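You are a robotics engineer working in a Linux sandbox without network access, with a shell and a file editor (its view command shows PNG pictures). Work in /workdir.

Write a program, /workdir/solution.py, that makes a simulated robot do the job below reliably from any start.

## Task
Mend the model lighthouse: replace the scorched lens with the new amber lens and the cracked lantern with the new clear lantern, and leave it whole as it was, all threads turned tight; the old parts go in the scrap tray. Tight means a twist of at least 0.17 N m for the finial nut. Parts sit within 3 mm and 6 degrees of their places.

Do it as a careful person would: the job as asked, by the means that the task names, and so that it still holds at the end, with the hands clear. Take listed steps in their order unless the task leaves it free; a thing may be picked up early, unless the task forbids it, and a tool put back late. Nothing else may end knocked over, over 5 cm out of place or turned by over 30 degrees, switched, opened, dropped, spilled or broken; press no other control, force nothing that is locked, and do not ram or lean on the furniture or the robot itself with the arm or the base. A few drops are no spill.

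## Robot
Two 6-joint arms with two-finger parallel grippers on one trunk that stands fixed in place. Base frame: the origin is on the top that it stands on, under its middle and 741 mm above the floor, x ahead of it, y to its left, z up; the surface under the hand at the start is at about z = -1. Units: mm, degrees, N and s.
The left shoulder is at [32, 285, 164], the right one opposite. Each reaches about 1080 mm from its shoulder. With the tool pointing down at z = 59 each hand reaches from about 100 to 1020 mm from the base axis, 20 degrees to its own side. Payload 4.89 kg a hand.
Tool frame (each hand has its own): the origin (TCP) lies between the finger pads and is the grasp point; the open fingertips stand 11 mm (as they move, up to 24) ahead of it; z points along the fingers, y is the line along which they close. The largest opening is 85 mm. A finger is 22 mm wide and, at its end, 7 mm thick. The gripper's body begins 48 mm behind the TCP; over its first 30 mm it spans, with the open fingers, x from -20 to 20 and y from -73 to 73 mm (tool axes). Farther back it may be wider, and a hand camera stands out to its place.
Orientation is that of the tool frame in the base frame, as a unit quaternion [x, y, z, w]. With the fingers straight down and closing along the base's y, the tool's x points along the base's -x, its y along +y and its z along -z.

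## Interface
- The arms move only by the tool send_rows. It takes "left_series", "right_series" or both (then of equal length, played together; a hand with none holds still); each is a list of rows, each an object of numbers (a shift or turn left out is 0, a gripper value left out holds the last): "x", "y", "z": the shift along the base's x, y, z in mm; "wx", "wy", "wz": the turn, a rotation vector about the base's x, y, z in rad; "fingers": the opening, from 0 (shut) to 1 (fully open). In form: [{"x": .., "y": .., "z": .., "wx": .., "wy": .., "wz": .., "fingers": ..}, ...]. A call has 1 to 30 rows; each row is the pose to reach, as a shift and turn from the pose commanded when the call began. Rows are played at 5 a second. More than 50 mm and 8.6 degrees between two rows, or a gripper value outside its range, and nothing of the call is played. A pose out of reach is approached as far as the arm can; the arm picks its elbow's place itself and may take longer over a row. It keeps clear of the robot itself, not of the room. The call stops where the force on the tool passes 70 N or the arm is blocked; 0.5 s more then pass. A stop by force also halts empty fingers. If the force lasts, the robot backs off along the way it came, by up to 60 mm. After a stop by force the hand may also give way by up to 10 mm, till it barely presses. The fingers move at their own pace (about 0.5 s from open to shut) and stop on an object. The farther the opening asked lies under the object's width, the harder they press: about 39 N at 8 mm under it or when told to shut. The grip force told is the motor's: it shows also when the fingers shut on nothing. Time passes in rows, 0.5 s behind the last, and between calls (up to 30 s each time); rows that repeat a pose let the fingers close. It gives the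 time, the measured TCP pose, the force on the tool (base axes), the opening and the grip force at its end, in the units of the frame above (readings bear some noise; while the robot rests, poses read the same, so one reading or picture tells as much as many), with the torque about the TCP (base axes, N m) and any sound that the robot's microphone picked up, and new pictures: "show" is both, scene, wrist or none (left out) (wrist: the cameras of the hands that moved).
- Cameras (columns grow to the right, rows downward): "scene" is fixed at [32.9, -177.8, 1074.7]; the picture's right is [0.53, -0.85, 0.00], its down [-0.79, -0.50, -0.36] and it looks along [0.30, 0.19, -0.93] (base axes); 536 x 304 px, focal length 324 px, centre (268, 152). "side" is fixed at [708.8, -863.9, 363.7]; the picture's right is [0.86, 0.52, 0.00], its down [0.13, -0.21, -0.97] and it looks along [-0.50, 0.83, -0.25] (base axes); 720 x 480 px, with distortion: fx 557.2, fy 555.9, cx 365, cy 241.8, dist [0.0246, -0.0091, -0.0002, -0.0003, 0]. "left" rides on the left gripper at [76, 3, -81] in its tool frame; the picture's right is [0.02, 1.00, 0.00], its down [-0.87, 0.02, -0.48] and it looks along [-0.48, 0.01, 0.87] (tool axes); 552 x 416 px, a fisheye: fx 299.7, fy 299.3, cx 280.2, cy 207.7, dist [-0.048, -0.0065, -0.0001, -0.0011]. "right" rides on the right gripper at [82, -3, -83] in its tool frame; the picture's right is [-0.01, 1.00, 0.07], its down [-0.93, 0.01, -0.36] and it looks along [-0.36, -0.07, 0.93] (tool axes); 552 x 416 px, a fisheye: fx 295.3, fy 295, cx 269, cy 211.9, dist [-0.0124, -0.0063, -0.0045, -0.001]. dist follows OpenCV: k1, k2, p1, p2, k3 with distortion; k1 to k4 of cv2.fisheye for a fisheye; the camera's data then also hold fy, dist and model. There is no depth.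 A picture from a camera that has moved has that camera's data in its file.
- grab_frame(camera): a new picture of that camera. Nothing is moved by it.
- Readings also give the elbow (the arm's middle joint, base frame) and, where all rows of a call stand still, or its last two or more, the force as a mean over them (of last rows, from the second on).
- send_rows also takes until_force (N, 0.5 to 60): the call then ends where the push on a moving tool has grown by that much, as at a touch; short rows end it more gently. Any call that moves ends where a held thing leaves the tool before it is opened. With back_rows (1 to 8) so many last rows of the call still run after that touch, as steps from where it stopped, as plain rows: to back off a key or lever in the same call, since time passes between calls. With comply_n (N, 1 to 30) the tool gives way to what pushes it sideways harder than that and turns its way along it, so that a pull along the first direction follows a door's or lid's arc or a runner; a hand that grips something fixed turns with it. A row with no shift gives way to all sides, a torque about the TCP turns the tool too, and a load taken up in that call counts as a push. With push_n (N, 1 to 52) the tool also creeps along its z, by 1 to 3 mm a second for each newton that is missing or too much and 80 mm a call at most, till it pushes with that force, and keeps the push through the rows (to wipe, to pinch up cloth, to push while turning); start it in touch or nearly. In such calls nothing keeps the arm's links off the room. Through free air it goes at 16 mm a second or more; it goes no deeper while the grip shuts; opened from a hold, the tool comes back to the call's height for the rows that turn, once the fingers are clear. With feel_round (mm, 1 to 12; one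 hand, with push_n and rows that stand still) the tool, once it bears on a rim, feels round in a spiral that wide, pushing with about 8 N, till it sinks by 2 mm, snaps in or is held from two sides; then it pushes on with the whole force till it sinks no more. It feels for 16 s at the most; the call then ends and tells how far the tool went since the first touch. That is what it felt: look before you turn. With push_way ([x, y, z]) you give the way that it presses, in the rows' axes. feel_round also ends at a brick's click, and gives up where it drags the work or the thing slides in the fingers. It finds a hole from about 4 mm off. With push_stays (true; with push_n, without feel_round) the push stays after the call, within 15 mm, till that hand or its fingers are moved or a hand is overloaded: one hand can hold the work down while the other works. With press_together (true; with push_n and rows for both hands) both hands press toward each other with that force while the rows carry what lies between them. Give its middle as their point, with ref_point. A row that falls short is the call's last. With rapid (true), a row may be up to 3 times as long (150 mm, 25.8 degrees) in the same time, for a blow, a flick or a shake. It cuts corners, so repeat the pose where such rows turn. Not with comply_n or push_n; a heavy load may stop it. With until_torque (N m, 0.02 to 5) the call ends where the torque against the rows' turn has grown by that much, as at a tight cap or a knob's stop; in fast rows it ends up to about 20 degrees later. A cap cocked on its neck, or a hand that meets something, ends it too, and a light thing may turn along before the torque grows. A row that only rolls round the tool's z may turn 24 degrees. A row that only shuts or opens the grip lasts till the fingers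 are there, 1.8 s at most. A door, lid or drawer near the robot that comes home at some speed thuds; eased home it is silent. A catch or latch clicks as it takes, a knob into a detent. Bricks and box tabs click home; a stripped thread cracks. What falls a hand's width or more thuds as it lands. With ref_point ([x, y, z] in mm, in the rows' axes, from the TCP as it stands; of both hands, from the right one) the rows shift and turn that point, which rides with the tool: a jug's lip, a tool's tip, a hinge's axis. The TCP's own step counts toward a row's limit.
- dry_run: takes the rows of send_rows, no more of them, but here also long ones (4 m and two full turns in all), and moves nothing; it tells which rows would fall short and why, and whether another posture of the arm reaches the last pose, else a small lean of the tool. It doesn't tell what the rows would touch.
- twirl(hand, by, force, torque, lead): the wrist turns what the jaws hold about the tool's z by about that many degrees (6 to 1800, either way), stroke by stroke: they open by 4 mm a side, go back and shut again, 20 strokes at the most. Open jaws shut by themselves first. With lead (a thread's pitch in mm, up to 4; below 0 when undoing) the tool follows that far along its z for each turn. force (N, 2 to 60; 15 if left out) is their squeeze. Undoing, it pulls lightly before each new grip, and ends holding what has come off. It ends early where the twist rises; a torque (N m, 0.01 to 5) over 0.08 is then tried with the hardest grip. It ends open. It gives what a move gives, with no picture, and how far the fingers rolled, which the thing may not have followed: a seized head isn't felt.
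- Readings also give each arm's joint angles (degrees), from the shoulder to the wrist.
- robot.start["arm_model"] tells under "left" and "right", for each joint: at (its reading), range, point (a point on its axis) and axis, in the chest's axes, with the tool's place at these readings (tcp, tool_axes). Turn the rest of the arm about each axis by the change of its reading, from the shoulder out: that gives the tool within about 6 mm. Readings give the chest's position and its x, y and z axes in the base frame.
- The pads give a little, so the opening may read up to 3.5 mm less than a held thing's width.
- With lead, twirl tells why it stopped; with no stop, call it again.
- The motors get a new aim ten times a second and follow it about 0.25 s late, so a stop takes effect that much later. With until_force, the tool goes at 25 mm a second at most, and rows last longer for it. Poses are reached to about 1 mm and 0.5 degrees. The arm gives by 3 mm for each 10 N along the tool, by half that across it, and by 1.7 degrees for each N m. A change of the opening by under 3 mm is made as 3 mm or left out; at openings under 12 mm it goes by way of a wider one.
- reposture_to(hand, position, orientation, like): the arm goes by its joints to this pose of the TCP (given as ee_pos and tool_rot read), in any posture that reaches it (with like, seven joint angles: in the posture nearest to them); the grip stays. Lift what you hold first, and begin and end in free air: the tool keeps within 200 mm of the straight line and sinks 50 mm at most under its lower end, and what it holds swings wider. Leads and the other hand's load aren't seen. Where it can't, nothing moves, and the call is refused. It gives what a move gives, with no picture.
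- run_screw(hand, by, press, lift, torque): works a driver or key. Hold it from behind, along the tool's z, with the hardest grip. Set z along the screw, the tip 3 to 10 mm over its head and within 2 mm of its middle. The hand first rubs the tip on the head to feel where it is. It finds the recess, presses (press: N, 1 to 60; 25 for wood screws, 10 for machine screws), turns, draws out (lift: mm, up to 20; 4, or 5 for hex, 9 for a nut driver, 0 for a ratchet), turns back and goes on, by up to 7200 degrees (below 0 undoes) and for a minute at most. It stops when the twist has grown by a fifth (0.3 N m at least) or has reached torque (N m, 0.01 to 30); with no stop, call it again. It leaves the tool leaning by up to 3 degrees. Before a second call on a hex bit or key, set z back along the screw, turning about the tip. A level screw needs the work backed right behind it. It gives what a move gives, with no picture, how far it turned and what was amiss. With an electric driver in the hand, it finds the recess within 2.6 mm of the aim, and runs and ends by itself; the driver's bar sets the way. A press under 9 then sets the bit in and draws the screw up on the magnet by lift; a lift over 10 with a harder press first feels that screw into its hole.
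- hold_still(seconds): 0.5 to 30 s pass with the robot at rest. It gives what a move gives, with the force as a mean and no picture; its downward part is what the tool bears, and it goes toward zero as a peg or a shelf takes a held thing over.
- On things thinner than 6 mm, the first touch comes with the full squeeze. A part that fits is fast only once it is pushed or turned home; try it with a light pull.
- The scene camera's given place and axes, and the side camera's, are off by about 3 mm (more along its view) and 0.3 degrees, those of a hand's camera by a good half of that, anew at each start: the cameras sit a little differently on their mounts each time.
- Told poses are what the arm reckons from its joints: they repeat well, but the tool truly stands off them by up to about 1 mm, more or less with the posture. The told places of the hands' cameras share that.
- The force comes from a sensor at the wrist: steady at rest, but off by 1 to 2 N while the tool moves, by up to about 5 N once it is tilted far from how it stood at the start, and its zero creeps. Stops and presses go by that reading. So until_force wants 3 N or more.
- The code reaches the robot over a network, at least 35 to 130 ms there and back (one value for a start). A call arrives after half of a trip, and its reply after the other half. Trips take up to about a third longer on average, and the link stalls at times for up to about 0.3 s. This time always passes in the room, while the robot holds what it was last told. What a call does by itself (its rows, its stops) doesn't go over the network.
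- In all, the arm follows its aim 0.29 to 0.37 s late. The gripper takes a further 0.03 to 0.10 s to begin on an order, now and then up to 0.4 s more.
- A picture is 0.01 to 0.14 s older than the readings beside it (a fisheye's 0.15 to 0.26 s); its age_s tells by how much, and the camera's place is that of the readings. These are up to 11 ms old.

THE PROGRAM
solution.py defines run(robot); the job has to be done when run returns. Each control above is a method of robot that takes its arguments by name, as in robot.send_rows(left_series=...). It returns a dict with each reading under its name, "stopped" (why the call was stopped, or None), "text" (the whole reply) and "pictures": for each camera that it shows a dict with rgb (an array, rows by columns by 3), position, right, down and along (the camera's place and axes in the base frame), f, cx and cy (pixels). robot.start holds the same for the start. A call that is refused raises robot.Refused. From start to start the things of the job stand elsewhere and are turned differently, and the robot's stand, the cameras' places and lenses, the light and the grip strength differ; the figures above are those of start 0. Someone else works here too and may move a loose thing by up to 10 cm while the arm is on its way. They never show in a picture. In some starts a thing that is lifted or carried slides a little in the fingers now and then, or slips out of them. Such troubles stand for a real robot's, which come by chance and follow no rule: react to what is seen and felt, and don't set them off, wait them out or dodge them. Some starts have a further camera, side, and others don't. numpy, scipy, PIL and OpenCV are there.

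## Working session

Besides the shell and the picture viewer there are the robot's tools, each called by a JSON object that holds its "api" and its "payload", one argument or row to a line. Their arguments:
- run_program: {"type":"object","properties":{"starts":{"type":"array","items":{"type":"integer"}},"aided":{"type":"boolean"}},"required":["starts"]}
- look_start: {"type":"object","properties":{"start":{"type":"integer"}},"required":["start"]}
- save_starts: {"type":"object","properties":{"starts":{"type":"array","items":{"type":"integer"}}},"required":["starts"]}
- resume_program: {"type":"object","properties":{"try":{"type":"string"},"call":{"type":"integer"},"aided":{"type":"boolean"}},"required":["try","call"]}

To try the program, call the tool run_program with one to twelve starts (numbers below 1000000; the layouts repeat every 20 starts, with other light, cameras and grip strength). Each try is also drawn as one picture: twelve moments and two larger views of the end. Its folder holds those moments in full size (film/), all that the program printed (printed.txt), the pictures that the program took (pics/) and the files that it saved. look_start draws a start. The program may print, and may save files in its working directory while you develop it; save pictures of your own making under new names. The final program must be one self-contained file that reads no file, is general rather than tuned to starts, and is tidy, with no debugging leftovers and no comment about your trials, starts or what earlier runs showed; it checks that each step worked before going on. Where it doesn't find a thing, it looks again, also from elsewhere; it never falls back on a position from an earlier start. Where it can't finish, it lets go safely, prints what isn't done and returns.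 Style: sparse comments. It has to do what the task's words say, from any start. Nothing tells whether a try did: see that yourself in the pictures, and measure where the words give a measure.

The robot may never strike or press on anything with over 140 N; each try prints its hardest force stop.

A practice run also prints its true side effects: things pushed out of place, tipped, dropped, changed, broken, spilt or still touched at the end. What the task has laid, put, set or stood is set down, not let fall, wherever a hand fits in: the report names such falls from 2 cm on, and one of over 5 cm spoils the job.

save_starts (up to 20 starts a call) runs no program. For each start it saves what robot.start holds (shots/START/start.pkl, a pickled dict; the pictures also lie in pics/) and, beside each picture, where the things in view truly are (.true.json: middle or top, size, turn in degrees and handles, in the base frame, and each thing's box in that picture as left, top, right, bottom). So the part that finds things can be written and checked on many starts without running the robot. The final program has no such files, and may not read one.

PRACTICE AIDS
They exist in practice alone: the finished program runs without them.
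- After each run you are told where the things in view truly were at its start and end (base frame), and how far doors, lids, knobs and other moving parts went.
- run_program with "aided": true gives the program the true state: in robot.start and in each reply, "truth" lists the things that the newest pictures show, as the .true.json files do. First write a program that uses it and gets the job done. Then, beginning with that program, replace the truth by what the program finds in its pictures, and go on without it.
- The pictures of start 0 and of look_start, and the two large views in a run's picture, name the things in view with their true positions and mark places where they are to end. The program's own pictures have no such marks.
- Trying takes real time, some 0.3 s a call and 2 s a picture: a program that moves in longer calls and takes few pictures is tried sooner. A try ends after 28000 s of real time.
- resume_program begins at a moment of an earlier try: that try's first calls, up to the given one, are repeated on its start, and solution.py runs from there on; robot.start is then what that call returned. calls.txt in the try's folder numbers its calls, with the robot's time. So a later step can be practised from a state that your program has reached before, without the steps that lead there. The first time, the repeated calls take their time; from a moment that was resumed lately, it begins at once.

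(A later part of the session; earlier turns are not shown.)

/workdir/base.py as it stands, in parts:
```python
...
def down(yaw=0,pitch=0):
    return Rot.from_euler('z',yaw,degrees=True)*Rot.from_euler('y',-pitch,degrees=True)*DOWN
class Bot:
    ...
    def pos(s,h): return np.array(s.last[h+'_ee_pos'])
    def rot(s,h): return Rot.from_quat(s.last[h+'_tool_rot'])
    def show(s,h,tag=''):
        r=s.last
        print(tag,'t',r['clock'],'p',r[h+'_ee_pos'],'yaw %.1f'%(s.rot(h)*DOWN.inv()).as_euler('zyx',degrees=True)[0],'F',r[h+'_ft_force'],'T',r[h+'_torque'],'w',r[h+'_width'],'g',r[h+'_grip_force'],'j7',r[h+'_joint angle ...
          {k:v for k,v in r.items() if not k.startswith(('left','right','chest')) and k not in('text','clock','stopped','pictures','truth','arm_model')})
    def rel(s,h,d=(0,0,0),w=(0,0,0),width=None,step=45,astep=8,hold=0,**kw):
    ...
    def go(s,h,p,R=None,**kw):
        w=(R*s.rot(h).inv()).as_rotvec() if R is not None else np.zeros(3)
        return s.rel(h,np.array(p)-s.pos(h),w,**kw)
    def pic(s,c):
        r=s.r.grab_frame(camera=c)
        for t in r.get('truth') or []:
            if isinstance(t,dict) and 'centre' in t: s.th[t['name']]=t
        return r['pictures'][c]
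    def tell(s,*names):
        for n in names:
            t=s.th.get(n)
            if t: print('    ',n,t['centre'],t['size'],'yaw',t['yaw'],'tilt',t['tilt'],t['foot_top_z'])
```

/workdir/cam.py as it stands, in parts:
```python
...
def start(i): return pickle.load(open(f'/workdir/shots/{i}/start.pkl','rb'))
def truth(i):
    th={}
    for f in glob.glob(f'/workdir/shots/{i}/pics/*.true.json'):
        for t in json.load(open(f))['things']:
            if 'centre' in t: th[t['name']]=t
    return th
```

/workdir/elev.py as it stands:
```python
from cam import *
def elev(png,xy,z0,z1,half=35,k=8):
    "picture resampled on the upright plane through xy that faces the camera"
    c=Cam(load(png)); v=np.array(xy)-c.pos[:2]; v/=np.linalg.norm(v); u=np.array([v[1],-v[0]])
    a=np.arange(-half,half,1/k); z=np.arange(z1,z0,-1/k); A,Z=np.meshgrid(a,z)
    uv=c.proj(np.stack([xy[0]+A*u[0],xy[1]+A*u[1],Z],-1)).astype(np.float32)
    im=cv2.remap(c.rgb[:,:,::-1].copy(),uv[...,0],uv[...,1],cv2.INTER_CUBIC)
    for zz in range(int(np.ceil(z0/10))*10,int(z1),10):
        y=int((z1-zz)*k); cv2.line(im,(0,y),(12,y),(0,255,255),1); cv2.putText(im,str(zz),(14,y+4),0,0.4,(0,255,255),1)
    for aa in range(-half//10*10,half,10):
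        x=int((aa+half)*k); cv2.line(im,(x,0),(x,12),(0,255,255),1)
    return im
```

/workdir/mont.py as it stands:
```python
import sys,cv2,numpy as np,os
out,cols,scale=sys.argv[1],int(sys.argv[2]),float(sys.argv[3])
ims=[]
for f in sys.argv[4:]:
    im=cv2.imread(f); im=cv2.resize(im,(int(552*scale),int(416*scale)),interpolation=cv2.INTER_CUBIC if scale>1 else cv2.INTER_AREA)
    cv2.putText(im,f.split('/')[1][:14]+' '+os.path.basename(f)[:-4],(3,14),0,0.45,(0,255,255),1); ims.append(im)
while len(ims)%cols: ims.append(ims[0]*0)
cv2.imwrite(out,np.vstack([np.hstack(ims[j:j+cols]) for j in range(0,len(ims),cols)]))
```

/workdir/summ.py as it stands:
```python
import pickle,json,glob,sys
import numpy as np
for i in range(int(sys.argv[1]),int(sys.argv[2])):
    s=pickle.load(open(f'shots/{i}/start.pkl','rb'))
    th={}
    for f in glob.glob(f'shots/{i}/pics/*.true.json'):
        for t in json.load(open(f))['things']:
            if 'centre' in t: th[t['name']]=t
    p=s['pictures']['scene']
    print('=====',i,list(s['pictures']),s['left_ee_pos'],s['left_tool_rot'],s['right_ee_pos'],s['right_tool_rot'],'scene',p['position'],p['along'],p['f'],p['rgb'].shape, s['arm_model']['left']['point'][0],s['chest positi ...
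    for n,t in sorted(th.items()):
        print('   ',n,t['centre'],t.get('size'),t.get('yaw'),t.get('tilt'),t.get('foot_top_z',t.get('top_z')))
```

View /workdir/v/m.png

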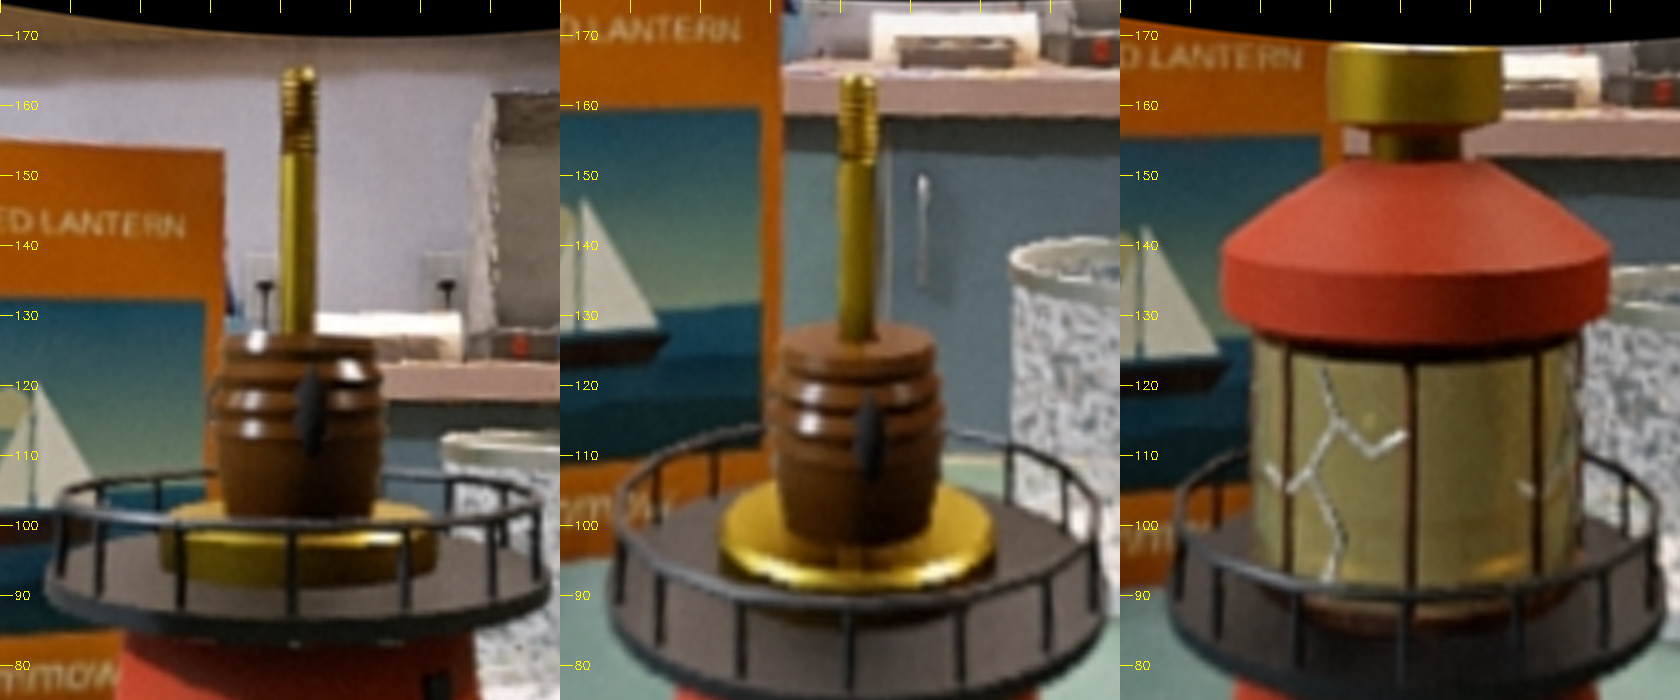

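{"api": "resume_program", "payload": {
  "try": "007_start1",
  "call": 109,
  "aided": true
}}

```text
start 1: the program ran to its end; ended at 354 s after 37 calls; force stops 0; side effects: lh lens is still touched; picture: runs/008_start1/film.png
truly, at the start (base frame, mm): lighthouse tower middle [367.0, 8.0, 79.0], turned -49.0 degrees; amber lens middle [346.0, 240.0, 13.0], turned 144.0 degrees; clear lantern middle [335.0, 171.0, 19.0], turned 170.0 degrees; lantern roof middle [367.0, 7.0, 140.0], turned -49.0 degrees; finial nut middle [367.0, 7.0, 163.0], turned -49.0 degrees; cracked lantern middle [367.0, 7.0, 111.0], turned -49.0 degrees; scrap tray top [328.0, -255.0, 0.0], turned -103.0 degrees; book middle [605.0, 92.0, 96.0], turned -167.0 degrees; pen pot middle [589.0, -92.0, 45.0], turned 100.0 degrees; red t-shirt middle [496.0, 451.0, 37.0], its own corners (two of the hem, then the upper outer ends) [[505.0, 524.0, 2.0], [511.0, 437.0, 2.0], [391.0, 446.0, 1.0], [583.0, 496.0, 1.0]], the middle of its top edge [417.0, 386.0, 5.0], 16% lying open; scrap tray middle [328.0, -255.0, 8.0], turned -103.0 degrees; spares tray middle [331.0, 214.0, 1.0], turned -99.0 degrees; shirt basket middle [488.0, 455.0, 26.0], turned 174.0 degrees; polishing cloth middle [364.0, -462.0, 14.0], its own corners [[440.0, -490.0, -3.0], [465.0, -418.0, 9.0], [256.0, -449.0, -3.0], [324.0, -573.0, -3.0]], 29% lying open
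truly, at the end (base frame, mm): lighthouse tower middle [367.0, 8.0, 79.0], turned -49.0 degrees; amber lens middle [367.0, 7.0, 182.0], turned 144.0 degrees; clear lantern middle [333.0, 170.0, 19.0], turned 166.0 degrees; lantern roof middle [239.0, 22.0, 6.0], turned -56.0 degrees; finial nut middle [239.0, -70.0, 8.0], turned -51.0 degrees; scorched lens middle [327.0, -215.0, 13.0], turned -48.0 degrees; cracked lantern middle [328.0, -285.0, 19.0], turned -51.0 degrees; scrap tray top [328.0, -255.0, 0.0], turned -103.0 degrees; spares tray middle [331.0, 214.0, 1.0], turned -99.0 degrees; book middle [605.0, 92.0, 96.0], turned -167.0 degrees; pen pot middle [589.0, -92.0, 45.0], turned 100.0 degrees; scrap tray middle [328.0, -255.0, 8.0], turned -103.0 degrees; red t-shirt middle [496.0, 451.0, 37.0], its own corners (two of the hem, then the upper outer ends) [[505.0, 524.0, 2.0], [511.0, 437.0, 2.0], [391.0, 446.0, 1.0], [583.0, 496.0, 1.0]], the middle of its top edge [417.0, 386.0, 5.0], 16% lying open; shirt basket middle [488.0, 455.0, 26.0], turned 174.0 degrees
old lens t 310.9 p [367.0, 7.6, 126.1] yaw -0.2 F [-0.4, 0.0, 0.2] T [0.0, -0.01, 0.02] w 24.9 g 27.0 j7 39.8 stop None {}
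lift t 315.5 p [366.6, 7.2, 216.1] yaw -0.2 F [0.0, -0.2, -0.8] T [0.02, 0.04, 0.02] w 24.9 g 27.0 j7 39.8 stop None {}
     scorched lens [366.0, 7.0, 202.0] [25.0, 24.0, 26.0] yaw -48.0 tilt 0 [189.0, 215.0]
     scorched lens [327.0, -215.0, 24.0] [25.0, 24.0, 26.0] yaw -48.0 tilt 0 [11.0, 37.0]
down t 322.1 p [328.1, -215.2, 26.7] yaw 0.3 F [-0.1, 0.1, 0.4] T [-0.02, -0.02, 0.0] w 24.9 g 26.7 j7 13.8 stop stopped in row 10 (right hand): the force on the tool changed by as much as was asked; the commanded pose now lies on the row's line, as far along as the tool got {'stopped in row 10 (right hand)': "the force on the tool changed by as much as was asked; the commanded pose now lies on the row's line, as far along as the tool got"}
     scorched lens [327.0, -215.0, 13.0] [25.0, 24.0, 26.0] yaw -48.0 tilt 0 [0.0, 26.0]
new lens t 343.3 p [344.9, 238.9, 26.5] yaw -0.1 F [-0.2, 0.2, 0.1] T [-0.02, -0.01, 0.03] w 24.1 g 19.9 j7 56.0 stop None {}
 t 349.0 p [367.1, 7.0, 196.1] yaw -0.1 F [-0.1, -0.1, 0.0] T [-0.01, 0.01, 0.05] w 24.1 g 20.3 j7 39.6 stop None {}
     amber lens [367.0, 7.0, 182.0] [25.0, 24.0, 26.0] yaw 144.0 tilt 0 [169.0, 195.0]
 t 353.4 p [320.9, 143.7, 194.4] yaw -69.9 F [0.2, 1.3, -3.3] T [-0.4, -0.16, -0.03] w 85.1 g 0.1 j7 -56.1 stop None {}
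```

```bash
cd /workdir; tail -5 runs/008*/calls.txt; python3 mont.py v/m.png 4 0.7 $(ls runs/008*/pics/*.png | tail -n 12)
```

```text
142 349.0 s send_rows
143 349.1 s grab_frame
144 351.9 s send_rows
145 353.4 s send_rows
146 353.5 s grab_frame
```

View /workdir/v/m.png

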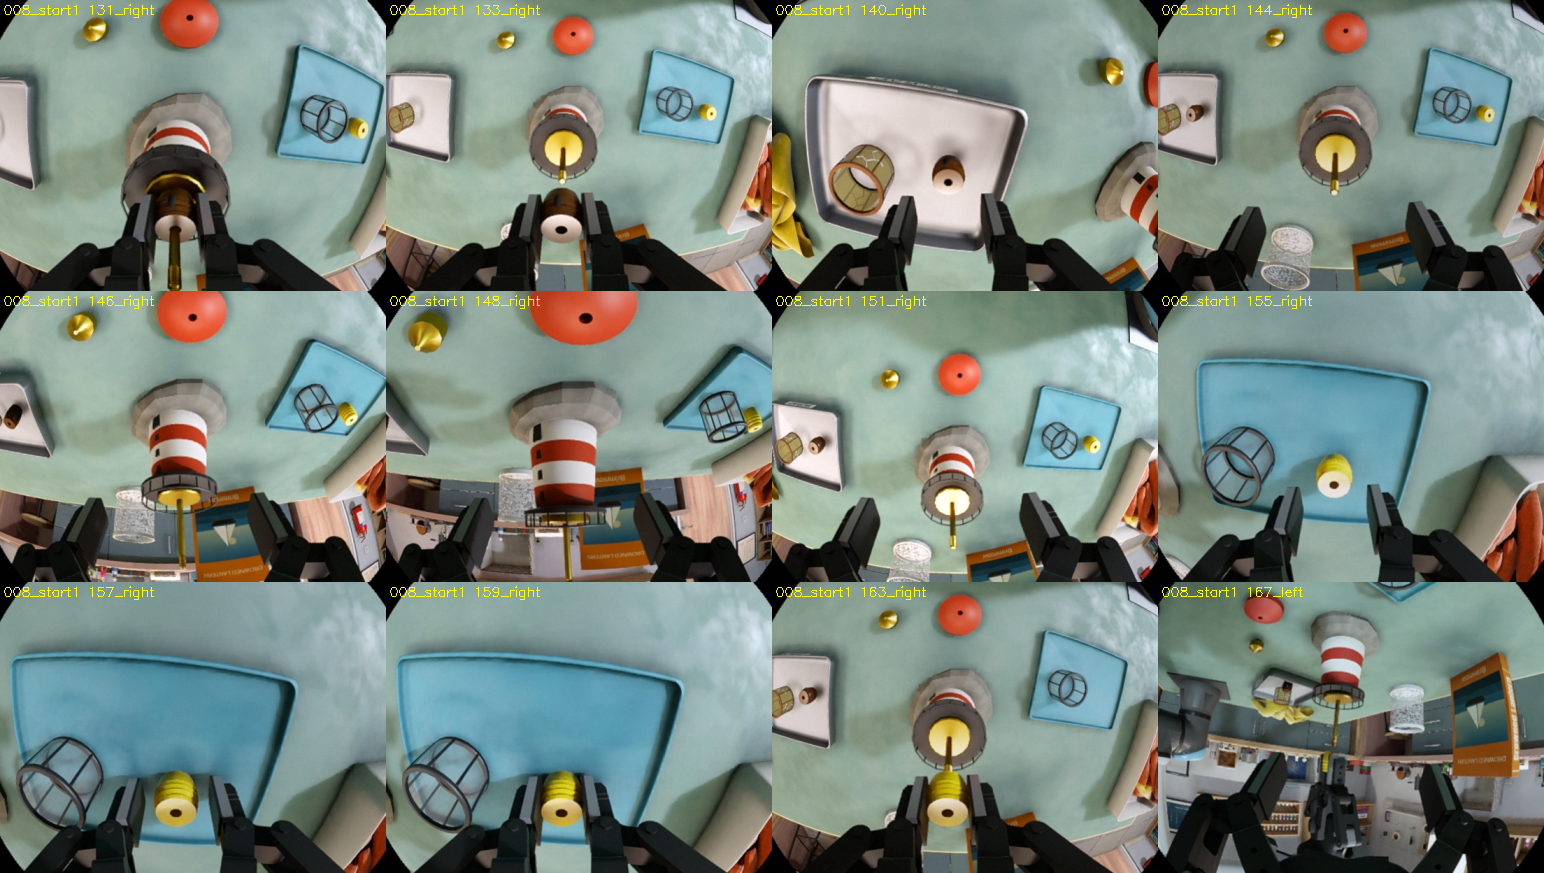

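```bash
cd /workdir; python3 - <<'E'
s=open('base.py').read()
s=s.replace("'stop',r['stopped'],","'stop',str(r['stopped'])[:90],").replace("('left','right','chest')","('left','right','chest','stopped')")
open('base.py','w').write(s)
E
cat > e5.py <<'E'
def run(robot):
    b=Bot(robot); h='right'; X,Y=366.7,7.2
    def probe(name,z0,depth,offs):
        for dx,dy in offs:
            b.go(h,[X+dx,Y+dy,z0],down(),hold=2); b.go(h,[X+dx,Y+dy,z0],down(),hold=2); p=b.pos(h)
            b.rel(h,[0,0,-depth],step=1,until_force=4); b.show(h,'%s %s'%(name,np.round(p[:2]-[X,Y],1)))
            b.rel(h,[0,0,z0-b.pos(h)[2]],step=4)
        b.pic(h); b.tell(name,'lighthouse tower')
    def seat(name,z0,depth,w):
        b.go(h,[X,Y,z0],down(),hold=2); b.go(h,[X,Y,z0],down(),hold=2)
        b.rel(h,[0,0,-depth],step=2,until_force=4); b.show(h,'seat'); b.pic(h); b.tell(name)
        if w: b.rel(h,width=w); b.go(h,[X,Y,220],down(),step=20); b.pic(h); b.tell(name)
    def fetch(name,dz,wo,wc):
        c=b.th[name]['centre']
        b.go(h,[c[0],c[1],230],down(),width=wo); b.go(h,[c[0],c[1],c[2]+dz+35],down()); b.pic(h); c=b.th[name]['centre']; b.go(h,[c[0],c[1],c[2]+dz],down(),step=10)
        b.rel(h,width=wc); b.show(h,name); b.go(h,[c[0],c[1],230],down()); b.go(h,[X,Y,230],down()); b.pic(h); b.tell(name)
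    b.rel('left',[0,150,150])
    probe('amber lens',193,12,[(0,0),(1,0),(-1,0),(0,1),(0,-1),(1.7,0),(-1.7,0),(0,1.7),(0,-1.7),(2.5,0),(-2.5,0)])
    seat('amber lens',193,75,38)
    fetch('clear lantern',20,62,43); b.go(h,[X,Y,143],down(),step=15)
    probe('clear lantern',143,14,[(0,0),(1.5,0),(-1.5,0),(0,1.5),(0,-1.5),(2.5,0),(-2.5,0),(0,2.5),(0,-2.5)])
    seat('clear lantern',143,16,62)
    fetch('lantern roof',10,72,50); b.go(h,[X,Y,186],down(),step=15)
    probe('lantern roof',186,30,[(0,0),(1.5,0),(-1.5,0),(0,1.5),(0,-1.5),(2.5,0),(-2.5,0)])
    seat('lantern roof',186,42,72)
    fetch('finial nut',12,42,0); b.go(h,[X,Y,190],down(),step=15)
    probe('finial nut',190,14,[(0,0),(1,0),(-1,0),(0,1),(0,-1),(2,0),(-2,0),(0,2),(0,-2)])
    seat('finial nut',190,14,0)
E
cat base.py e5.py > solution.py
```

```text
(no output)
```

{"api": "resume_program", "payload": {
  "try": "008_start1",
  "call": 146,
  "aided": true
}}

```text
start 1: the program ran to its end; ended at 683 s after 201 calls; force stops 0; side effects: lh finial is still touched; picture: runs/009_start1/film.png
truly, at the start (base frame, mm): lighthouse tower middle [367.0, 8.0, 79.0], turned -49.0 degrees; amber lens middle [346.0, 240.0, 13.0], turned 144.0 degrees; clear lantern middle [335.0, 171.0, 19.0], turned 170.0 degrees; lantern roof middle [367.0, 7.0, 140.0], turned -49.0 degrees; finial nut middle [367.0, 7.0, 163.0], turned -49.0 degrees; cracked lantern middle [367.0, 7.0, 111.0], turned -49.0 degrees; scrap tray top [328.0, -255.0, 0.0], turned -103.0 degrees; book middle [605.0, 92.0, 96.0], turned -167.0 degrees; pen pot middle [589.0, -92.0, 45.0], turned 100.0 degrees; red t-shirt middle [496.0, 451.0, 37.0], its own corners (two of the hem, then the upper outer ends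) [[505.0, 524.0, 2.0], [511.0, 437.0, 2.0], [391.0, 446.0, 1.0], [583.0, 496.0, 1.0]], the middle of its top edge [417.0, 386.0, 5.0], 16% lying open; scrap tray middle [328.0, -255.0, 8.0], turned -103.0 degrees; spares tray middle [331.0, 214.0, 1.0], turned -99.0 degrees; shirt basket middle [488.0, 455.0, 26.0], turned 174.0 degrees; polishing cloth middle [364.0, -462.0, 14.0], its own corners [[440.0, -490.0, -3.0], [465.0, -418.0, 9.0], [256.0, -449.0, -3.0], [324.0, -573.0, -3.0]], 29% lying open
truly, at the end (base frame, mm): lighthouse tower middle [364.0, 7.0, 79.0], turned -48.0 degrees; amber lens middle [364.0, 6.0, 112.0], turned 144.0 degrees; clear lantern middle [365.0, 6.0, 111.0], turned 165.0 degrees; lantern roof middle [462.0, -63.0, 6.0], turned 132.0 degrees; finial nut middle [367.0, 7.0, 175.0], turned -51.0 degrees; scorched lens middle [327.0, -215.0, 13.0], turned -43.0 degrees; cracked lantern middle [328.0, -285.0, 19.0], turned -51.0 degrees; scrap tray top [328.0, -255.0, 0.0], turned -103.0 degrees; book middle [605.0, 92.0, 96.0], turned -167.0 degrees; spares tray middle [331.0, 214.0, 1.0], turned -99.0 degrees; pen pot middle [589.0, -92.0, 45.0], turned 100.0 degrees; scrap tray middle [328.0, -255.0, 8.0], turned -103.0 degrees; red t-shirt middle [496.0, 451.0, 37.0], its own corners (two of the hem, then the upper outer ends) [[505.0, 524.0, 2.0], [511.0, 437.0, 2.0], [391.0, 446.0, 1.0], [583.0, 496.0, 1.0]], the middle of its top edge [417.0, 386.0, 5.0], 16% lying open; shirt basket middle [488.0, 455.0, 26.0], turned 174.0 degrees
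 tilt 1 [206.0, 231.0]
finial nut [-0.3 -0.1] t 626.5 p [366.2, 8.0, 180.1] yaw 0.0 F [-0.4, 1.5, 0.6] T [-0.21, -0.05, 0.01] w 25.2 g 68.8 j7 39.7 stop stopped in row 13 (right hand): the force on the tool changed by as much as was asked; the {}
finial nut [ 0.9 -0.5] t 632.9 p [367.5, 7.2, 186.5] yaw -0.0 F [0.0, -0.2, 0.2] T [0.01, 0.03, 0.02] w 25.2 g 68.4 j7 39.7 stop stopped in row 7 (right hand): the force on the tool changed by as much as was asked; the  {}
finial nut [-1.2  0.1] t 639.9 p [365.5, 7.8, 180.1] yaw 0.0 F [-0.4, 2.0, -0.1] T [-0.12, -0.01, 0.02] w 25.2 g 68.6 j7 39.7 stop stopped in row 12 (right hand): the force on the tool changed by as much as was asked; the {}
finial nut [-0.2  0.2] t 646.4 p [366.6, 7.5, 186.2] yaw -0.0 F [0.0, -0.2, 0.4] T [0.01, 0.02, 0.03] w 25.2 g 68.8 j7 39.5 stop stopped in row 8 (right hand): the force on the tool changed by as much as was asked; the  {}
finial nut [ 0.5 -0.8] t 652.4 p [367.3, 6.5, 186.4] yaw -0.0 F [0.3, -0.5, 0.8] T [0.07, 0.08, 0.03] w 25.2 g 68.8 j7 39.6 stop stopped in row 7 (right hand): the force on the tool changed by as much as was asked; the  {}
finial nut [1.9 0.1] t 658.3 p [368.5, 7.3, 186.4] yaw 0.0 F [-0.1, 0.2, 0.5] T [-0.03, 0.0, 0.03] w 25.2 g 68.6 j7 39.5 stop stopped in row 7 (right hand): the force on the tool changed by as much as was asked; the  {}
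finial nut [-2.2  0.1] t 665.2 p [364.7, 6.8, 180.1] yaw 0.0 F [-1.0, -0.9, -2.9] T [0.01, 0.02, 0.03] w 25.2 g 69.2 j7 39.7 stop stopped in row 11 (right hand): the force on the tool changed by as much as was asked; the {}
finial nut [1.2 2.4] t 671.6 p [367.8, 9.8, 186.3] yaw -0.0 F [0.0, -0.1, 0.4] T [0.01, 0.0, 0.02] w 25.2 g 68.3 j7 39.6 stop stopped in row 8 (right hand): the force on the tool changed by as much as was asked; the  {}
finial nut [ 0.3 -2.4] t 677.6 p [367.2, 4.8, 186.5] yaw -0.0 F [0.0, -0.3, 0.9] T [0.04, 0.01, 0.0] w 25.2 g 68.6 j7 39.5 stop stopped in row 7 (right hand): the force on the tool changed by as much as was asked; the  {}
     finial nut [367.0, 5.0, 179.0] [26.0, 26.0, 25.0] yaw -51.0 tilt 0 [166.0, 191.0]
     lighthouse tower [364.0, 7.0, 79.0] [124.0, 104.0, 166.0] yaw -48.0 tilt 0 [-4.0, 162.0]
seat t 683.2 p [366.4, 6.8, 186.2] yaw -0.0 F [0.0, -0.4, 0.7] T [0.04, 0.04, 0.03] w 25.2 g 68.9 j7 39.7 stop stopped in row 4 (right hand): the force on the tool changed by as much as was asked; the  {}
     finial nut [367.0, 7.0, 175.0] [26.0, 26.0, 25.0] yaw -51.0 tilt 0 [162.0, 187.0]
```

```bash
cd /workdir; tail -2 runs/009*/calls.txt; sed -e 's/ yaw [-0-9.]* F/ F/; s/ j7 [-0-9.]* stop//; s/stopped in row.*/STOP/; s/ t [0-9.]* p/ p/; s/ T \[[^]]*\]//' runs/009*/printed.txt | head -50
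```

```text
346 683.2 s send_rows
347 683.3 s grab_frame
amber lens [-0.8 -0.5] p [365.8, 7.1, 180.6] F [-0.4, -0.2, 0.1] w 24.1 g 19.7 None {}
amber lens [1.3 0.1] p [368.1, 7.5, 189.0] F [0.0, 0.0, 0.9] w 24.1 g 20.0 STOP
amber lens [-1.3 -0.2] p [366.0, 7.5, 181.5] F [-0.1, -0.1, -0.1] w 24.1 g 19.5 None {}
amber lens [0.1 1.1] p [366.9, 8.0, 188.0] F [-0.2, -0.3, 0.3] w 24.1 g 19.7 STOP
amber lens [ 0.  -0.7] p [366.5, 6.5, 180.8] F [0.2, -0.3, 0.3] w 24.1 g 20.3 None {}
amber lens [ 2.  -0.2] p [367.7, 7.0, 187.1] F [-0.3, 0.0, 0.6] w 24.1 g 19.9 STOP
amber lens [-1.7 -0.5] p [365.2, 7.6, 187.5] F [0.0, 0.2, 0.5] w 24.1 g 19.9 STOP
amber lens [0.5 2. ] p [367.4, 9.1, 187.5] F [-0.2, -0.2, 0.7] w 24.1 g 19.9 STOP
amber lens [-0.2 -1.3] p [366.6, 5.6, 187.5] F [0.1, -0.1, 0.5] w 24.1 g 19.7 STOP
amber lens [2.1 0. ] p [368.6, 7.3, 187.6] F [0.1, 0.1, 1.1] w 24.1 g 20.3 STOP
amber lens [-2.4 -0.2] p [364.3, 6.9, 187.6] F [-0.2, 0.3, 0.8] w 24.1 g 20.0 STOP
     amber lens [364.0, 7.0, 181.0] [25.0, 24.0, 26.0] yaw 144.0 tilt 1 [168.0, 194.0]
     lighthouse tower [367.0, 8.0, 79.0] [124.0, 104.0, 166.0] yaw -49.0 tilt 0 [-4.0, 162.0]
seat p [366.4, 7.5, 124.4] F [0.0, 0.4, 1.0] w 24.1 g 19.6 STOP
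     amber lens [367.0, 7.0, 112.0] [25.0, 24.0, 26.0] yaw 144.0 tilt 1 [99.0, 125.0]
     amber lens [367.0, 7.0, 112.0] [25.0, 24.0, 26.0] yaw 144.0 tilt 0 [99.0, 125.0]
clear lantern p [333.1, 170.1, 39.2] F [-0.3, 0.0, 0.3] w 47.3 g 26.2 None {}
     clear lantern [366.0, 7.0, 209.0] [47.0, 46.0, 37.0] yaw 166.0 tilt 0 [190.0, 228.0]
clear lantern [-0.5  0.4] p [366.6, 7.7, 131.9] F [0.4, 0.2, 1.2] w 47.3 g 26.2 STOP
clear lantern [ 1.8 -0.6] p [367.9, 7.3, 137.8] F [-1.0, 0.7, 0.6] w 47.3 g 26.3 STOP
clear lantern [-1.5 -0.4] p [366.0, 7.2, 131.8] F [0.6, -0.5, 1.7] w 47.3 g 26.2 STOP
clear lantern [0.4 1.4] p [366.3, 8.3, 137.1] F [-0.4, -1.2, 0.1] w 47.3 g 25.8 STOP
clear lantern [ 0.5 -1.8] p [367.4, 5.5, 138.8] F [0.3, 0.0, 0.8] w 47.3 g 25.9 STOP
clear lantern [2.2 1. ] p [369.3, 7.9, 138.9] F [-0.1, 0.4, 0.1] w 47.3 g 25.7 STOP
clear lantern [-3.  -0.2] p [364.5, 7.3, 137.5] F [0.4, 0.5, 0.7] w 47.3 g 26.0 STOP
clear lantern [0.3 2.9] p [367.0, 10.1, 138.7] F [0.0, 0.0, 0.9] w 47.3 g 26.3 STOP
clear lantern [-0.2 -2.3] p [366.8, 5.1, 138.7] F [0.0, 0.1, 0.2] w 47.3 g 26.1 STOP
     clear lantern [366.0, 5.0, 122.0] [47.0, 46.0, 37.0] yaw 166.0 tilt 0 [104.0, 141.0]
     lighthouse tower [366.0, 8.0, 79.0] [124.0, 104.0, 166.0] yaw -48.0 tilt 0 [-4.0, 162.0]
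seat p [366.6, 7.2, 131.8] F [0.3, 0.2, 0.8] w 47.3 g 26.2 STOP
     clear lantern [366.0, 7.0, 111.0] [47.0, 46.0, 37.0] yaw 166.0 tilt 0 [92.0, 130.0]
     clear lantern [366.0, 7.0, 111.0] [47.0, 46.0, 37.0] yaw 166.0 tilt 0 [92.0, 130.0]
lantern roof p [239.2, 22.3, 16.8] F [0.0, 0.7, 2.7] w 54.0 g 26.6 None {}
     lantern roof [367.0, 8.0, 220.0] [55.0, 55.0, 21.0] yaw -56.0 tilt 1 [209.0, 230.0]
lantern roof [ 0.2 -0.1] p [366.2, 7.5, 156.0] F [-0.2, 0.3, -0.4] w 54.0 g 25.0 None {}
lantern roof [1.7 0.3] p [368.1, 7.9, 177.8] F [-0.2, 0.0, 0.4] w 54.0 g 24.5 STOP
lantern roof [-1.5  0. ] p [365.2, 7.6, 156.2] F [-0.1, 0.2, -0.1] w 54.0 g 25.1 None {}
lantern roof [0.5 1.1] p [366.1, 8.3, 177.1] F [0.1, -0.8, 0.5] w 54.0 g 25.2 STOP
lantern roof [ 0.4 -1.6] p [367.3, 5.8, 177.7] F [0.1, -0.3, 0.5] w 54.0 g 25.2 STOP
lantern roof [ 2.8 -0.2] p [369.4, 7.2, 177.7] F [0.2, -0.1, 0.5] w 54.0 g 25.4 STOP
lantern roof [-2.8  0.1] p [364.7, 7.6, 156.2] F [-0.2, -0.4, 0.1] w 53.5 g 25.4 None {}
     lantern roof [364.0, 7.0, 181.0] [55.0, 55.0, 21.0] yaw -57.0 tilt 1 [170.0, 192.0]
     lighthouse tower [366.0, 8.0, 79.0] [124.0, 104.0, 166.0] yaw -48.0 tilt 0 [-4.0, 162.0]
seat p [367.0, 7.5, 177.8] F [0.0, 0.0, 1.2] w 54.0 g 24.9 STOP
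     lantern roof [367.0, 7.0, 173.0] [55.0, 55.0, 21.0] yaw -57.0 tilt 0 [162.0, 183.0]
     lantern roof [462.0, -63.0, 6.0] [55.0, 55.0, 21.0] yaw 132.0 tilt 180 [-4.0, 17.0]
finial nut p [239.3, -70.0, 20.1] F [-0.2, -0.4, 0.9] w 25.2 g 68.0 None {}
     finial nut [366.0, 7.0, 219.0] [26.0, 26.0, 25.0] yaw -51.0 tilt 1 [206.0, 231.0]
finial nut [-0.3 -0.1] p [366.2, 8.0, 180.1] F [-0.4, 1.5, 0.6] w 25.2 g 68.8 STOP
finial nut [ 0.9 -0.5] p [367.5, 7.2, 186.5] F [0.0, -0.2, 0.2] w 25.2 g 68.4 STOP
```

```bash
cd /workdir
cat > e6.py <<'E'
def run(robot):
    b=Bot(robot); h='right'; X,Y=366.3,7.2
    b.rel(h,[0,0,0],[0,0,np.radians(-20)],astep=23)
    p0=b.pos(h); R0=b.rot(h); c=np.zeros(3)
    for name,d,kw in [('still',[0,0,0],{}),('0.1',[0,0,.1],{}),('0.3x',[.3,0,0],{}),('1',[0,0,1],{}),('3slow',[0,0,-3],dict(step=.5)),('10',[0,0,10],{})]:
        E=[]
        for k in range(6):
            dd=np.array(d)*(1 if k%3<2 else -1)
            b.rel(h,dd,**kw); c=c+dd; E.append(np.r_[b.pos(h)-p0-c,np.degrees((b.rot(h)*R0.inv()).as_rotvec())])
        print(name); print(np.round(np.array(E).T,1))
    R=down(170)
    b.go(h,[X,Y,190],R,step=10); b.go(h,[X,Y,188],R); b.rel(h,[0,0,-14],step=1,until_force=4); b.show(h,'on'); b.pic(h); b.tell('finial nut','lighthouse tower')
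E
cat base.py e6.py > solution.py
```

```text
(no output)
```

{"api": "resume_program", "payload": {
  "try": "004_start1",
  "call": 45,
  "aided": true
}}

```text
start 1: the program ran to its end; ended at 289 s after 41 calls; force stops 0; side effects: lh finial is still touched; picture: runs/010_start1/film.png
truly, at the start (base frame, mm): lighthouse tower middle [367.0, 8.0, 79.0], turned -49.0 degrees; amber lens middle [346.0, 240.0, 13.0], turned 144.0 degrees; clear lantern middle [335.0, 171.0, 19.0], turned 170.0 degrees; lantern roof middle [367.0, 7.0, 140.0], turned -49.0 degrees; finial nut middle [367.0, 7.0, 163.0], turned -49.0 degrees; cracked lantern middle [367.0, 7.0, 111.0], turned -49.0 degrees; scrap tray top [328.0, -255.0, 0.0], turned -103.0 degrees; book middle [605.0, 92.0, 96.0], turned -167.0 degrees; pen pot middle [589.0, -92.0, 45.0], turned 100.0 degrees; red t-shirt middle [496.0, 451.0, 37.0], its own corners (two of the hem, then the upper outer ends) [[505.0, 524.0, 2.0], [511.0, 437.0, 2.0], [391.0, 446.0, 1.0], [583.0, 496.0, 1.0]], the middle of its top edge [417.0, 386.0, 5.0], 16% lying open; scrap tray middle [328.0, -255.0, 8.0], turned -103.0 degrees; spares tray middle [331.0, 214.0, 1.0], turned -99.0 degrees; shirt basket middle [488.0, 455.0, 26.0], turned 174.0 degrees; polishing cloth middle [364.0, -462.0, 14.0], its own corners [[440.0, -490.0, -3.0], [465.0, -418.0, 9.0], [256.0, -449.0, -3.0], [324.0, -573.0, -3.0]], 29% lying open
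truly, at the end (base frame, mm): lighthouse tower middle [367.0, 8.0, 79.0], turned -49.0 degrees; amber lens middle [345.0, 239.0, 13.0], turned 144.0 degrees; clear lantern middle [333.0, 170.0, 19.0], turned 166.0 degrees; lantern roof middle [367.0, 7.0, 140.0], turned -49.0 degrees; finial nut middle [367.0, 7.0, 169.0], turned 120.0 degrees; cracked lantern middle [367.0, 7.0, 111.0], turned -49.0 degrees; scrap tray top [328.0, -255.0, 0.0], turned -103.0 degrees; book middle [605.0, 92.0, 96.0], turned -167.0 degrees; spares tray middle [331.0, 214.0, 1.0], turned -99.0 degrees; pen pot middle [589.0, -92.0, 45.0], turned 100.0 degrees; scrap tray middle [328.0, -255.0, 8.0], turned -103.0 degrees; red t-shirt middle [496.0, 451.0, 37.0], its own corners (two of the hem, then the upper outer ends) [[505.0, 524.0, 2.0], [511.0, 437.0, 2.0], [391.0, 446.0, 1.0], [583.0, 496.0, 1.0]], the middle of its top edge [417.0, 386.0, 5.0], 16% lying open; shirt basket middle [488.0, 455.0, 26.0], turned 174.0 degrees
still
[[ 0.   0.   0.1  0.   0.   0. ]
 [ 0.   0.   0.   0.   0.   0. ]
 [-0.1 -0.1 -0.1 -0.1 -0.1 -0.1]
 [ 0.   0.   0.   0.   0.   0. ]
 [ 0.   0.   0.   0.   0.   0. ]
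 [ 0.   0.   0.   0.   0.   0. ]]
0.1
[[0.  0.  0.  0.  0.  0. ]
 [0.  0.  0.  0.  0.  0. ]
 [0.3 0.1 0.3 0.2 0.1 0.2]
 [0.  0.  0.  0.  0.  0. ]
 [0.  0.  0.  0.  0.  0. ]
 [0.  0.  0.  0.  0.  0. ]]
0.3x
[[-0.3  0.3  0.6  0.3 -0.   0.3]
 [ 0.  -0.3 -0.2 -0.2 -0.3 -0.2]
 [ 0.2 -0.2 -0.1 -0.2 -0.2 -0.2]
 [ 0.   0.   0.   0.   0.   0. ]
 [ 0.   0.   0.   0.   0.   0. ]
 [ 0.   0.   0.   0.   0.   0. ]]
1
[[ 0.6  0.6  0.6  0.6  0.6  0.3]
 [-0.2 -0.1 -0.1 -0.1 -0.1  0. ]
 [ 0.1  0.1  1.1  0.1  0.1 -0.1]
 [ 0.   0.   0.   0.   0.   0. ]
 [ 0.   0.   0.   0.   0.   0. ]
 [ 0.   0.   0.   0.   0.   0. ]]
3slow
[[ 0.4  0.6  0.4  0.4  0.6  0.5]
 [ 0.   0.1  0.1  0.2  0.1  0.4]
 [ 1.   0.1  0.6 -0.3  0.5  0. ]
 [ 0.   0.   0.   0.   0.   0. ]
 [ 0.   0.   0.   0.   0.   0. ]
 [ 0.   0.   0.   0.   0.   0. ]]
10
[[0.5 0.4 0.3 0.4 0.3 0.3]
 [0.  0.1 0.1 0.  0.2 0.2]
 [0.3 0.8 0.  0.2 0.1 0.9]
 [0.  0.  0.  0.  0.  0. ]
 [0.  0.  0.  0.  0.  0. ]
 [0.  0.  0.  0.  0.  0. ]]
on t 288.5 p [366.7, 7.1, 179.5] yaw 170.1 F [0.7, -2.6, 0.0] T [0.06, 0.05, 0.05] w 25.2 g 68.7 j7 -130.5 stop stopped in row 10 (right hand): the force on the tool changed by as much as was asked; the {}
     finial nut [367.0, 7.0, 169.0] [26.0, 26.0, 25.0] yaw 120.0 tilt 0 [156.0, 181.0]
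     lighthouse tower [367.0, 8.0, 79.0] [124.0, 104.0, 166.0] yaw -49.0 tilt 0 [-4.0, 162.0]
```

```bash
cd /workdir; cat > e7.py <<'E'
def run(robot):
    b=Bot(robot); h='right'
    def roll(deg,dz=0,astep=23,**kw):
        ax=b.rot(h).apply([0,0,1])
        return b.rel(h,[0,0,dz],ax*np.radians(deg),astep=astep,**kw)
    def st(tag):
        b.show(h,tag); b.pic(h); n=b.th['finial nut']; t=b.th['lighthouse tower']; print('     nut',n['centre'],n['yaw'],n['tilt'],'tower',t['centre'],t['yaw'],'roof',b.th['lantern roof']['yaw'])
    try:
        roll(100,-0.3,until_torque=0.15); st('shifted')
    except robot.Refused as e: print('refused',e)
    roll(170,push_n=3,until_torque=0.15); st('push')
    for k in range(10):
        b.rel(h,width=36); roll(-300); b.rel(h,width=0)
        r=roll(300,push_n=3,until_torque=0.15) if k%2 else roll(300,until_torque=0.15)
        st('stroke')
        if r['stopped']: break
    print(r['text'][-400:])
E
cat base.py e7.py > solution.py; tail -1 runs/010*/calls.txt
```

```text
86 288.6 s grab_frame
```

{"api": "resume_program", "payload": {
  "try": "010_start1",
  "call": 86,
  "aided": true
}}

```text
start 1: the program ran to its end; ended at 366 s after 39 calls; force stops 0; side effects: lh finial is still touched; picture: runs/011_start1/film.png
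truly, at the start (base frame, mm): lighthouse tower middle [367.0, 8.0, 79.0], turned -49.0 degrees; amber lens middle [346.0, 240.0, 13.0], turned 144.0 degrees; clear lantern middle [335.0, 171.0, 19.0], turned 170.0 degrees; lantern roof middle [367.0, 7.0, 140.0], turned -49.0 degrees; finial nut middle [367.0, 7.0, 163.0], turned -49.0 degrees; cracked lantern middle [367.0, 7.0, 111.0], turned -49.0 degrees; scrap tray top [328.0, -255.0, 0.0], turned -103.0 degrees; book middle [605.0, 92.0, 96.0], turned -167.0 degrees; pen pot middle [589.0, -92.0, 45.0], turned 100.0 degrees; red t-shirt middle [496.0, 451.0, 37.0], its own corners (two of the hem, then the upper outer ends) [[505.0, 524.0, 2.0], [511.0, 437.0, 2.0], [391.0, 446.0, 1.0], [583.0, 496.0, 1.0]], the middle of its top edge [417.0, 386.0, 5.0], 16% lying open; scrap tray middle [328.0, -255.0, 8.0], turned -103.0 degrees; spares tray middle [331.0, 214.0, 1.0], turned -99.0 degrees; shirt basket middle [488.0, 455.0, 26.0], turned 174.0 degrees; polishing cloth middle [364.0, -462.0, 14.0], its own corners [[440.0, -490.0, -3.0], [465.0, -418.0, 9.0], [256.0, -449.0, -3.0], [324.0, -573.0, -3.0]], 29% lying open
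truly, at the end (base frame, mm): lighthouse tower middle [367.0, 8.0, 79.0], turned -89.0 degrees; amber lens middle [345.0, 239.0, 13.0], turned 144.0 degrees; clear lantern middle [333.0, 170.0, 19.0], turned 166.0 degrees; lantern roof middle [366.0, 7.0, 140.0], turned -89.0 degrees; finial nut middle [366.0, 7.0, 163.0], turned 127.0 degrees; cracked lantern middle [366.0, 7.0, 111.0], turned -89.0 degrees; scrap tray top [328.0, -255.0, 0.0], turned -103.0 degrees; book middle [605.0, 92.0, 96.0], turned -167.0 degrees; spares tray middle [331.0, 214.0, 1.0], turned -99.0 degrees; pen pot middle [589.0, -92.0, 45.0], turned 100.0 degrees; scrap tray middle [328.0, -255.0, 8.0], turned -103.0 degrees; red t-shirt middle [496.0, 451.0, 37.0], its own corners (two of the hem, then the upper outer ends) [[505.0, 524.0, 2.0], [511.0, 437.0, 2.0], [391.0, 446.0, 1.0], [583.0, 496.0, 1.0]], the middle of its top edge [417.0, 386.0, 5.0], 16% lying open; shirt basket middle [488.0, 455.0, 26.0], turned 174.0 degrees
shifted t 290.6 p [365.9, 7.9, 178.9] yaw 70.2 F [-0.6, -1.0, -2.7] T [0.31, -0.12, 0.04] w 25.2 g 69.2 j7 -30.6 stop None {}
     nut [366.0, 8.0, 168.0] 20.0 0 tower [366.0, 8.0, 79.0] -50.0 roof -50.0
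push t 293.2 p [365.7, 7.4, 178.4] yaw -99.8 F [-1.4, -4.2, 2.9] T [0.01, 0.09, 0.03] w 25.2 g 68.7 j7 139.5 stop None {}
     nut [366.0, 8.0, 168.0] -150.0 0 tower [366.0, 8.0, 79.0] -50.0 roof -50.0
stroke t 303.8 p [366.5, 7.7, 177.4] yaw -99.5 F [0.6, -0.1, 0.0] T [0.07, -0.03, 0.05] w 24.9 g 68.4 j7 139.1 stop None {}
     nut [366.0, 8.0, 167.0] -90.0 0 tower [367.0, 8.0, 79.0] -50.0 roof -50.0
stroke t 314.0 p [366.1, 7.5, 176.9] yaw -99.7 F [0.6, -0.1, 0.5] T [-0.05, 0.39, 0.04] w 25.2 g 69.0 j7 139.1 stop None {}
     nut [366.0, 8.0, 166.0] -30.0 0 tower [366.0, 8.0, 79.0] -50.0 roof -50.0
stroke t 325.9 p [366.1, 7.2, 175.8] yaw -99.8 F [-0.2, 0.0, 0.2] T [-0.11, 0.3, 0.02] w 25.2 g 68.6 j7 139.3 stop None {}
     nut [366.0, 7.0, 165.0] 30.0 0 tower [366.0, 8.0, 79.0] -50.0 roof -50.0
stroke t 337.5 p [365.9, 7.5, 175.1] yaw -100.0 F [1.2, 0.7, 1.9] T [-0.1, 0.26, 0.04] w 24.9 g 68.3 j7 139.5 stop None {}
     nut [366.0, 8.0, 165.0] 90.0 0 tower [366.0, 8.0, 79.0] -50.0 roof -50.0
stroke t 347.5 p [366.1, 7.6, 174.1] yaw -99.7 F [0.6, 0.6, -0.1] T [-0.14, 0.31, 0.03] w 25.2 g 68.8 j7 139.3 stop None {}
     nut [366.0, 7.0, 164.0] 150.0 0 tower [367.0, 8.0, 80.0] -51.0 roof -51.0
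stroke t 357.7 p [366.7, 7.2, 173.8] yaw -100.0 F [0.5, -1.0, 3.2] T [-0.14, 0.35, 0.04] w 25.2 g 68.5 j7 139.5 stop None {}
     nut [367.0, 8.0, 163.0] -151.0 0 tower [367.0, 8.0, 79.0] -51.0 roof -51.0
stroke t 365.8 p [366.3, 7.4, 172.8] yaw 115.3 F [1.3, 0.3, -0.5] T [0.03, 0.08, -0.09] w 24.9 g 68.7 j7 -75.4 stop stopped in row 5 (right hand): the torque grew by the amount asked; the commanded pose is  {}
     nut [366.0, 7.0, 163.0] 127.0 0 tower [367.0, 8.0, 79.0] -89.0 roof -89.0
24.9
right_grip_force: 68.7
right_joint angles: [39.8, 7.4, 0.0, 108.6, 116.4, 90.5, -75.4]
right_elbow: [97.1, -379.9, 585.9]
right joints allow a turn about the tool's z of: [250.0, -90.0]
chest position: [-0.2, 0.0, 164.0]
chest axes: [[1.0, 0.0, 0.0], [0.0, 1.0, 0.0], [0.0, 0.0, 1.0]]
stopped in row 5 (right hand): the torque grew by the amount asked; the commanded pose is now the measured one
```

```bash
cd /workdir; cat > e8.py <<'E'
def run(robot):
    b=Bot(robot); h='right'
    def roll(deg,dz=0,astep=23,**kw):
        ax=b.rot(h).apply([0,0,1])
        return b.rel(h,[0,0,dz],ax*np.radians(deg),astep=astep,**kw)
    def st(tag):
        r=b.last; b.pic(h); n=b.th['finial nut']; t=b.th['lighthouse tower']
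        print(tag,r['clock'],r['right_ee_pos'],r['right_ft_force'],r['right_torque'],r['right_width'],r['right_joint angles'][6],str(r['stopped'])[30:70],r.get('sound',''),'nut',n['centre'],n['yaw'],n['tilt'],'tower',t['centre'][:2],t['yaw'],[k for k in r if 'sound' in k or 'hear' in k])
    st('0')
    b.rel(h,hold=5,push_n=20); st('push')
    for k in range(5):
        roll(-15,astep=5,push_n=20,hold=1); st('undo')
    roll(-15,astep=5,push_n=20,hold=1); st('undo')
    for k in range(22):
        roll(10,astep=4,push_n=20,hold=1); st('do')
    print(b.last['text'][-300:])
E
cat base.py e8.py > solution.py; tail -1 runs/011*/calls.txt
```

```text
125 365.9 s grab_frame
```

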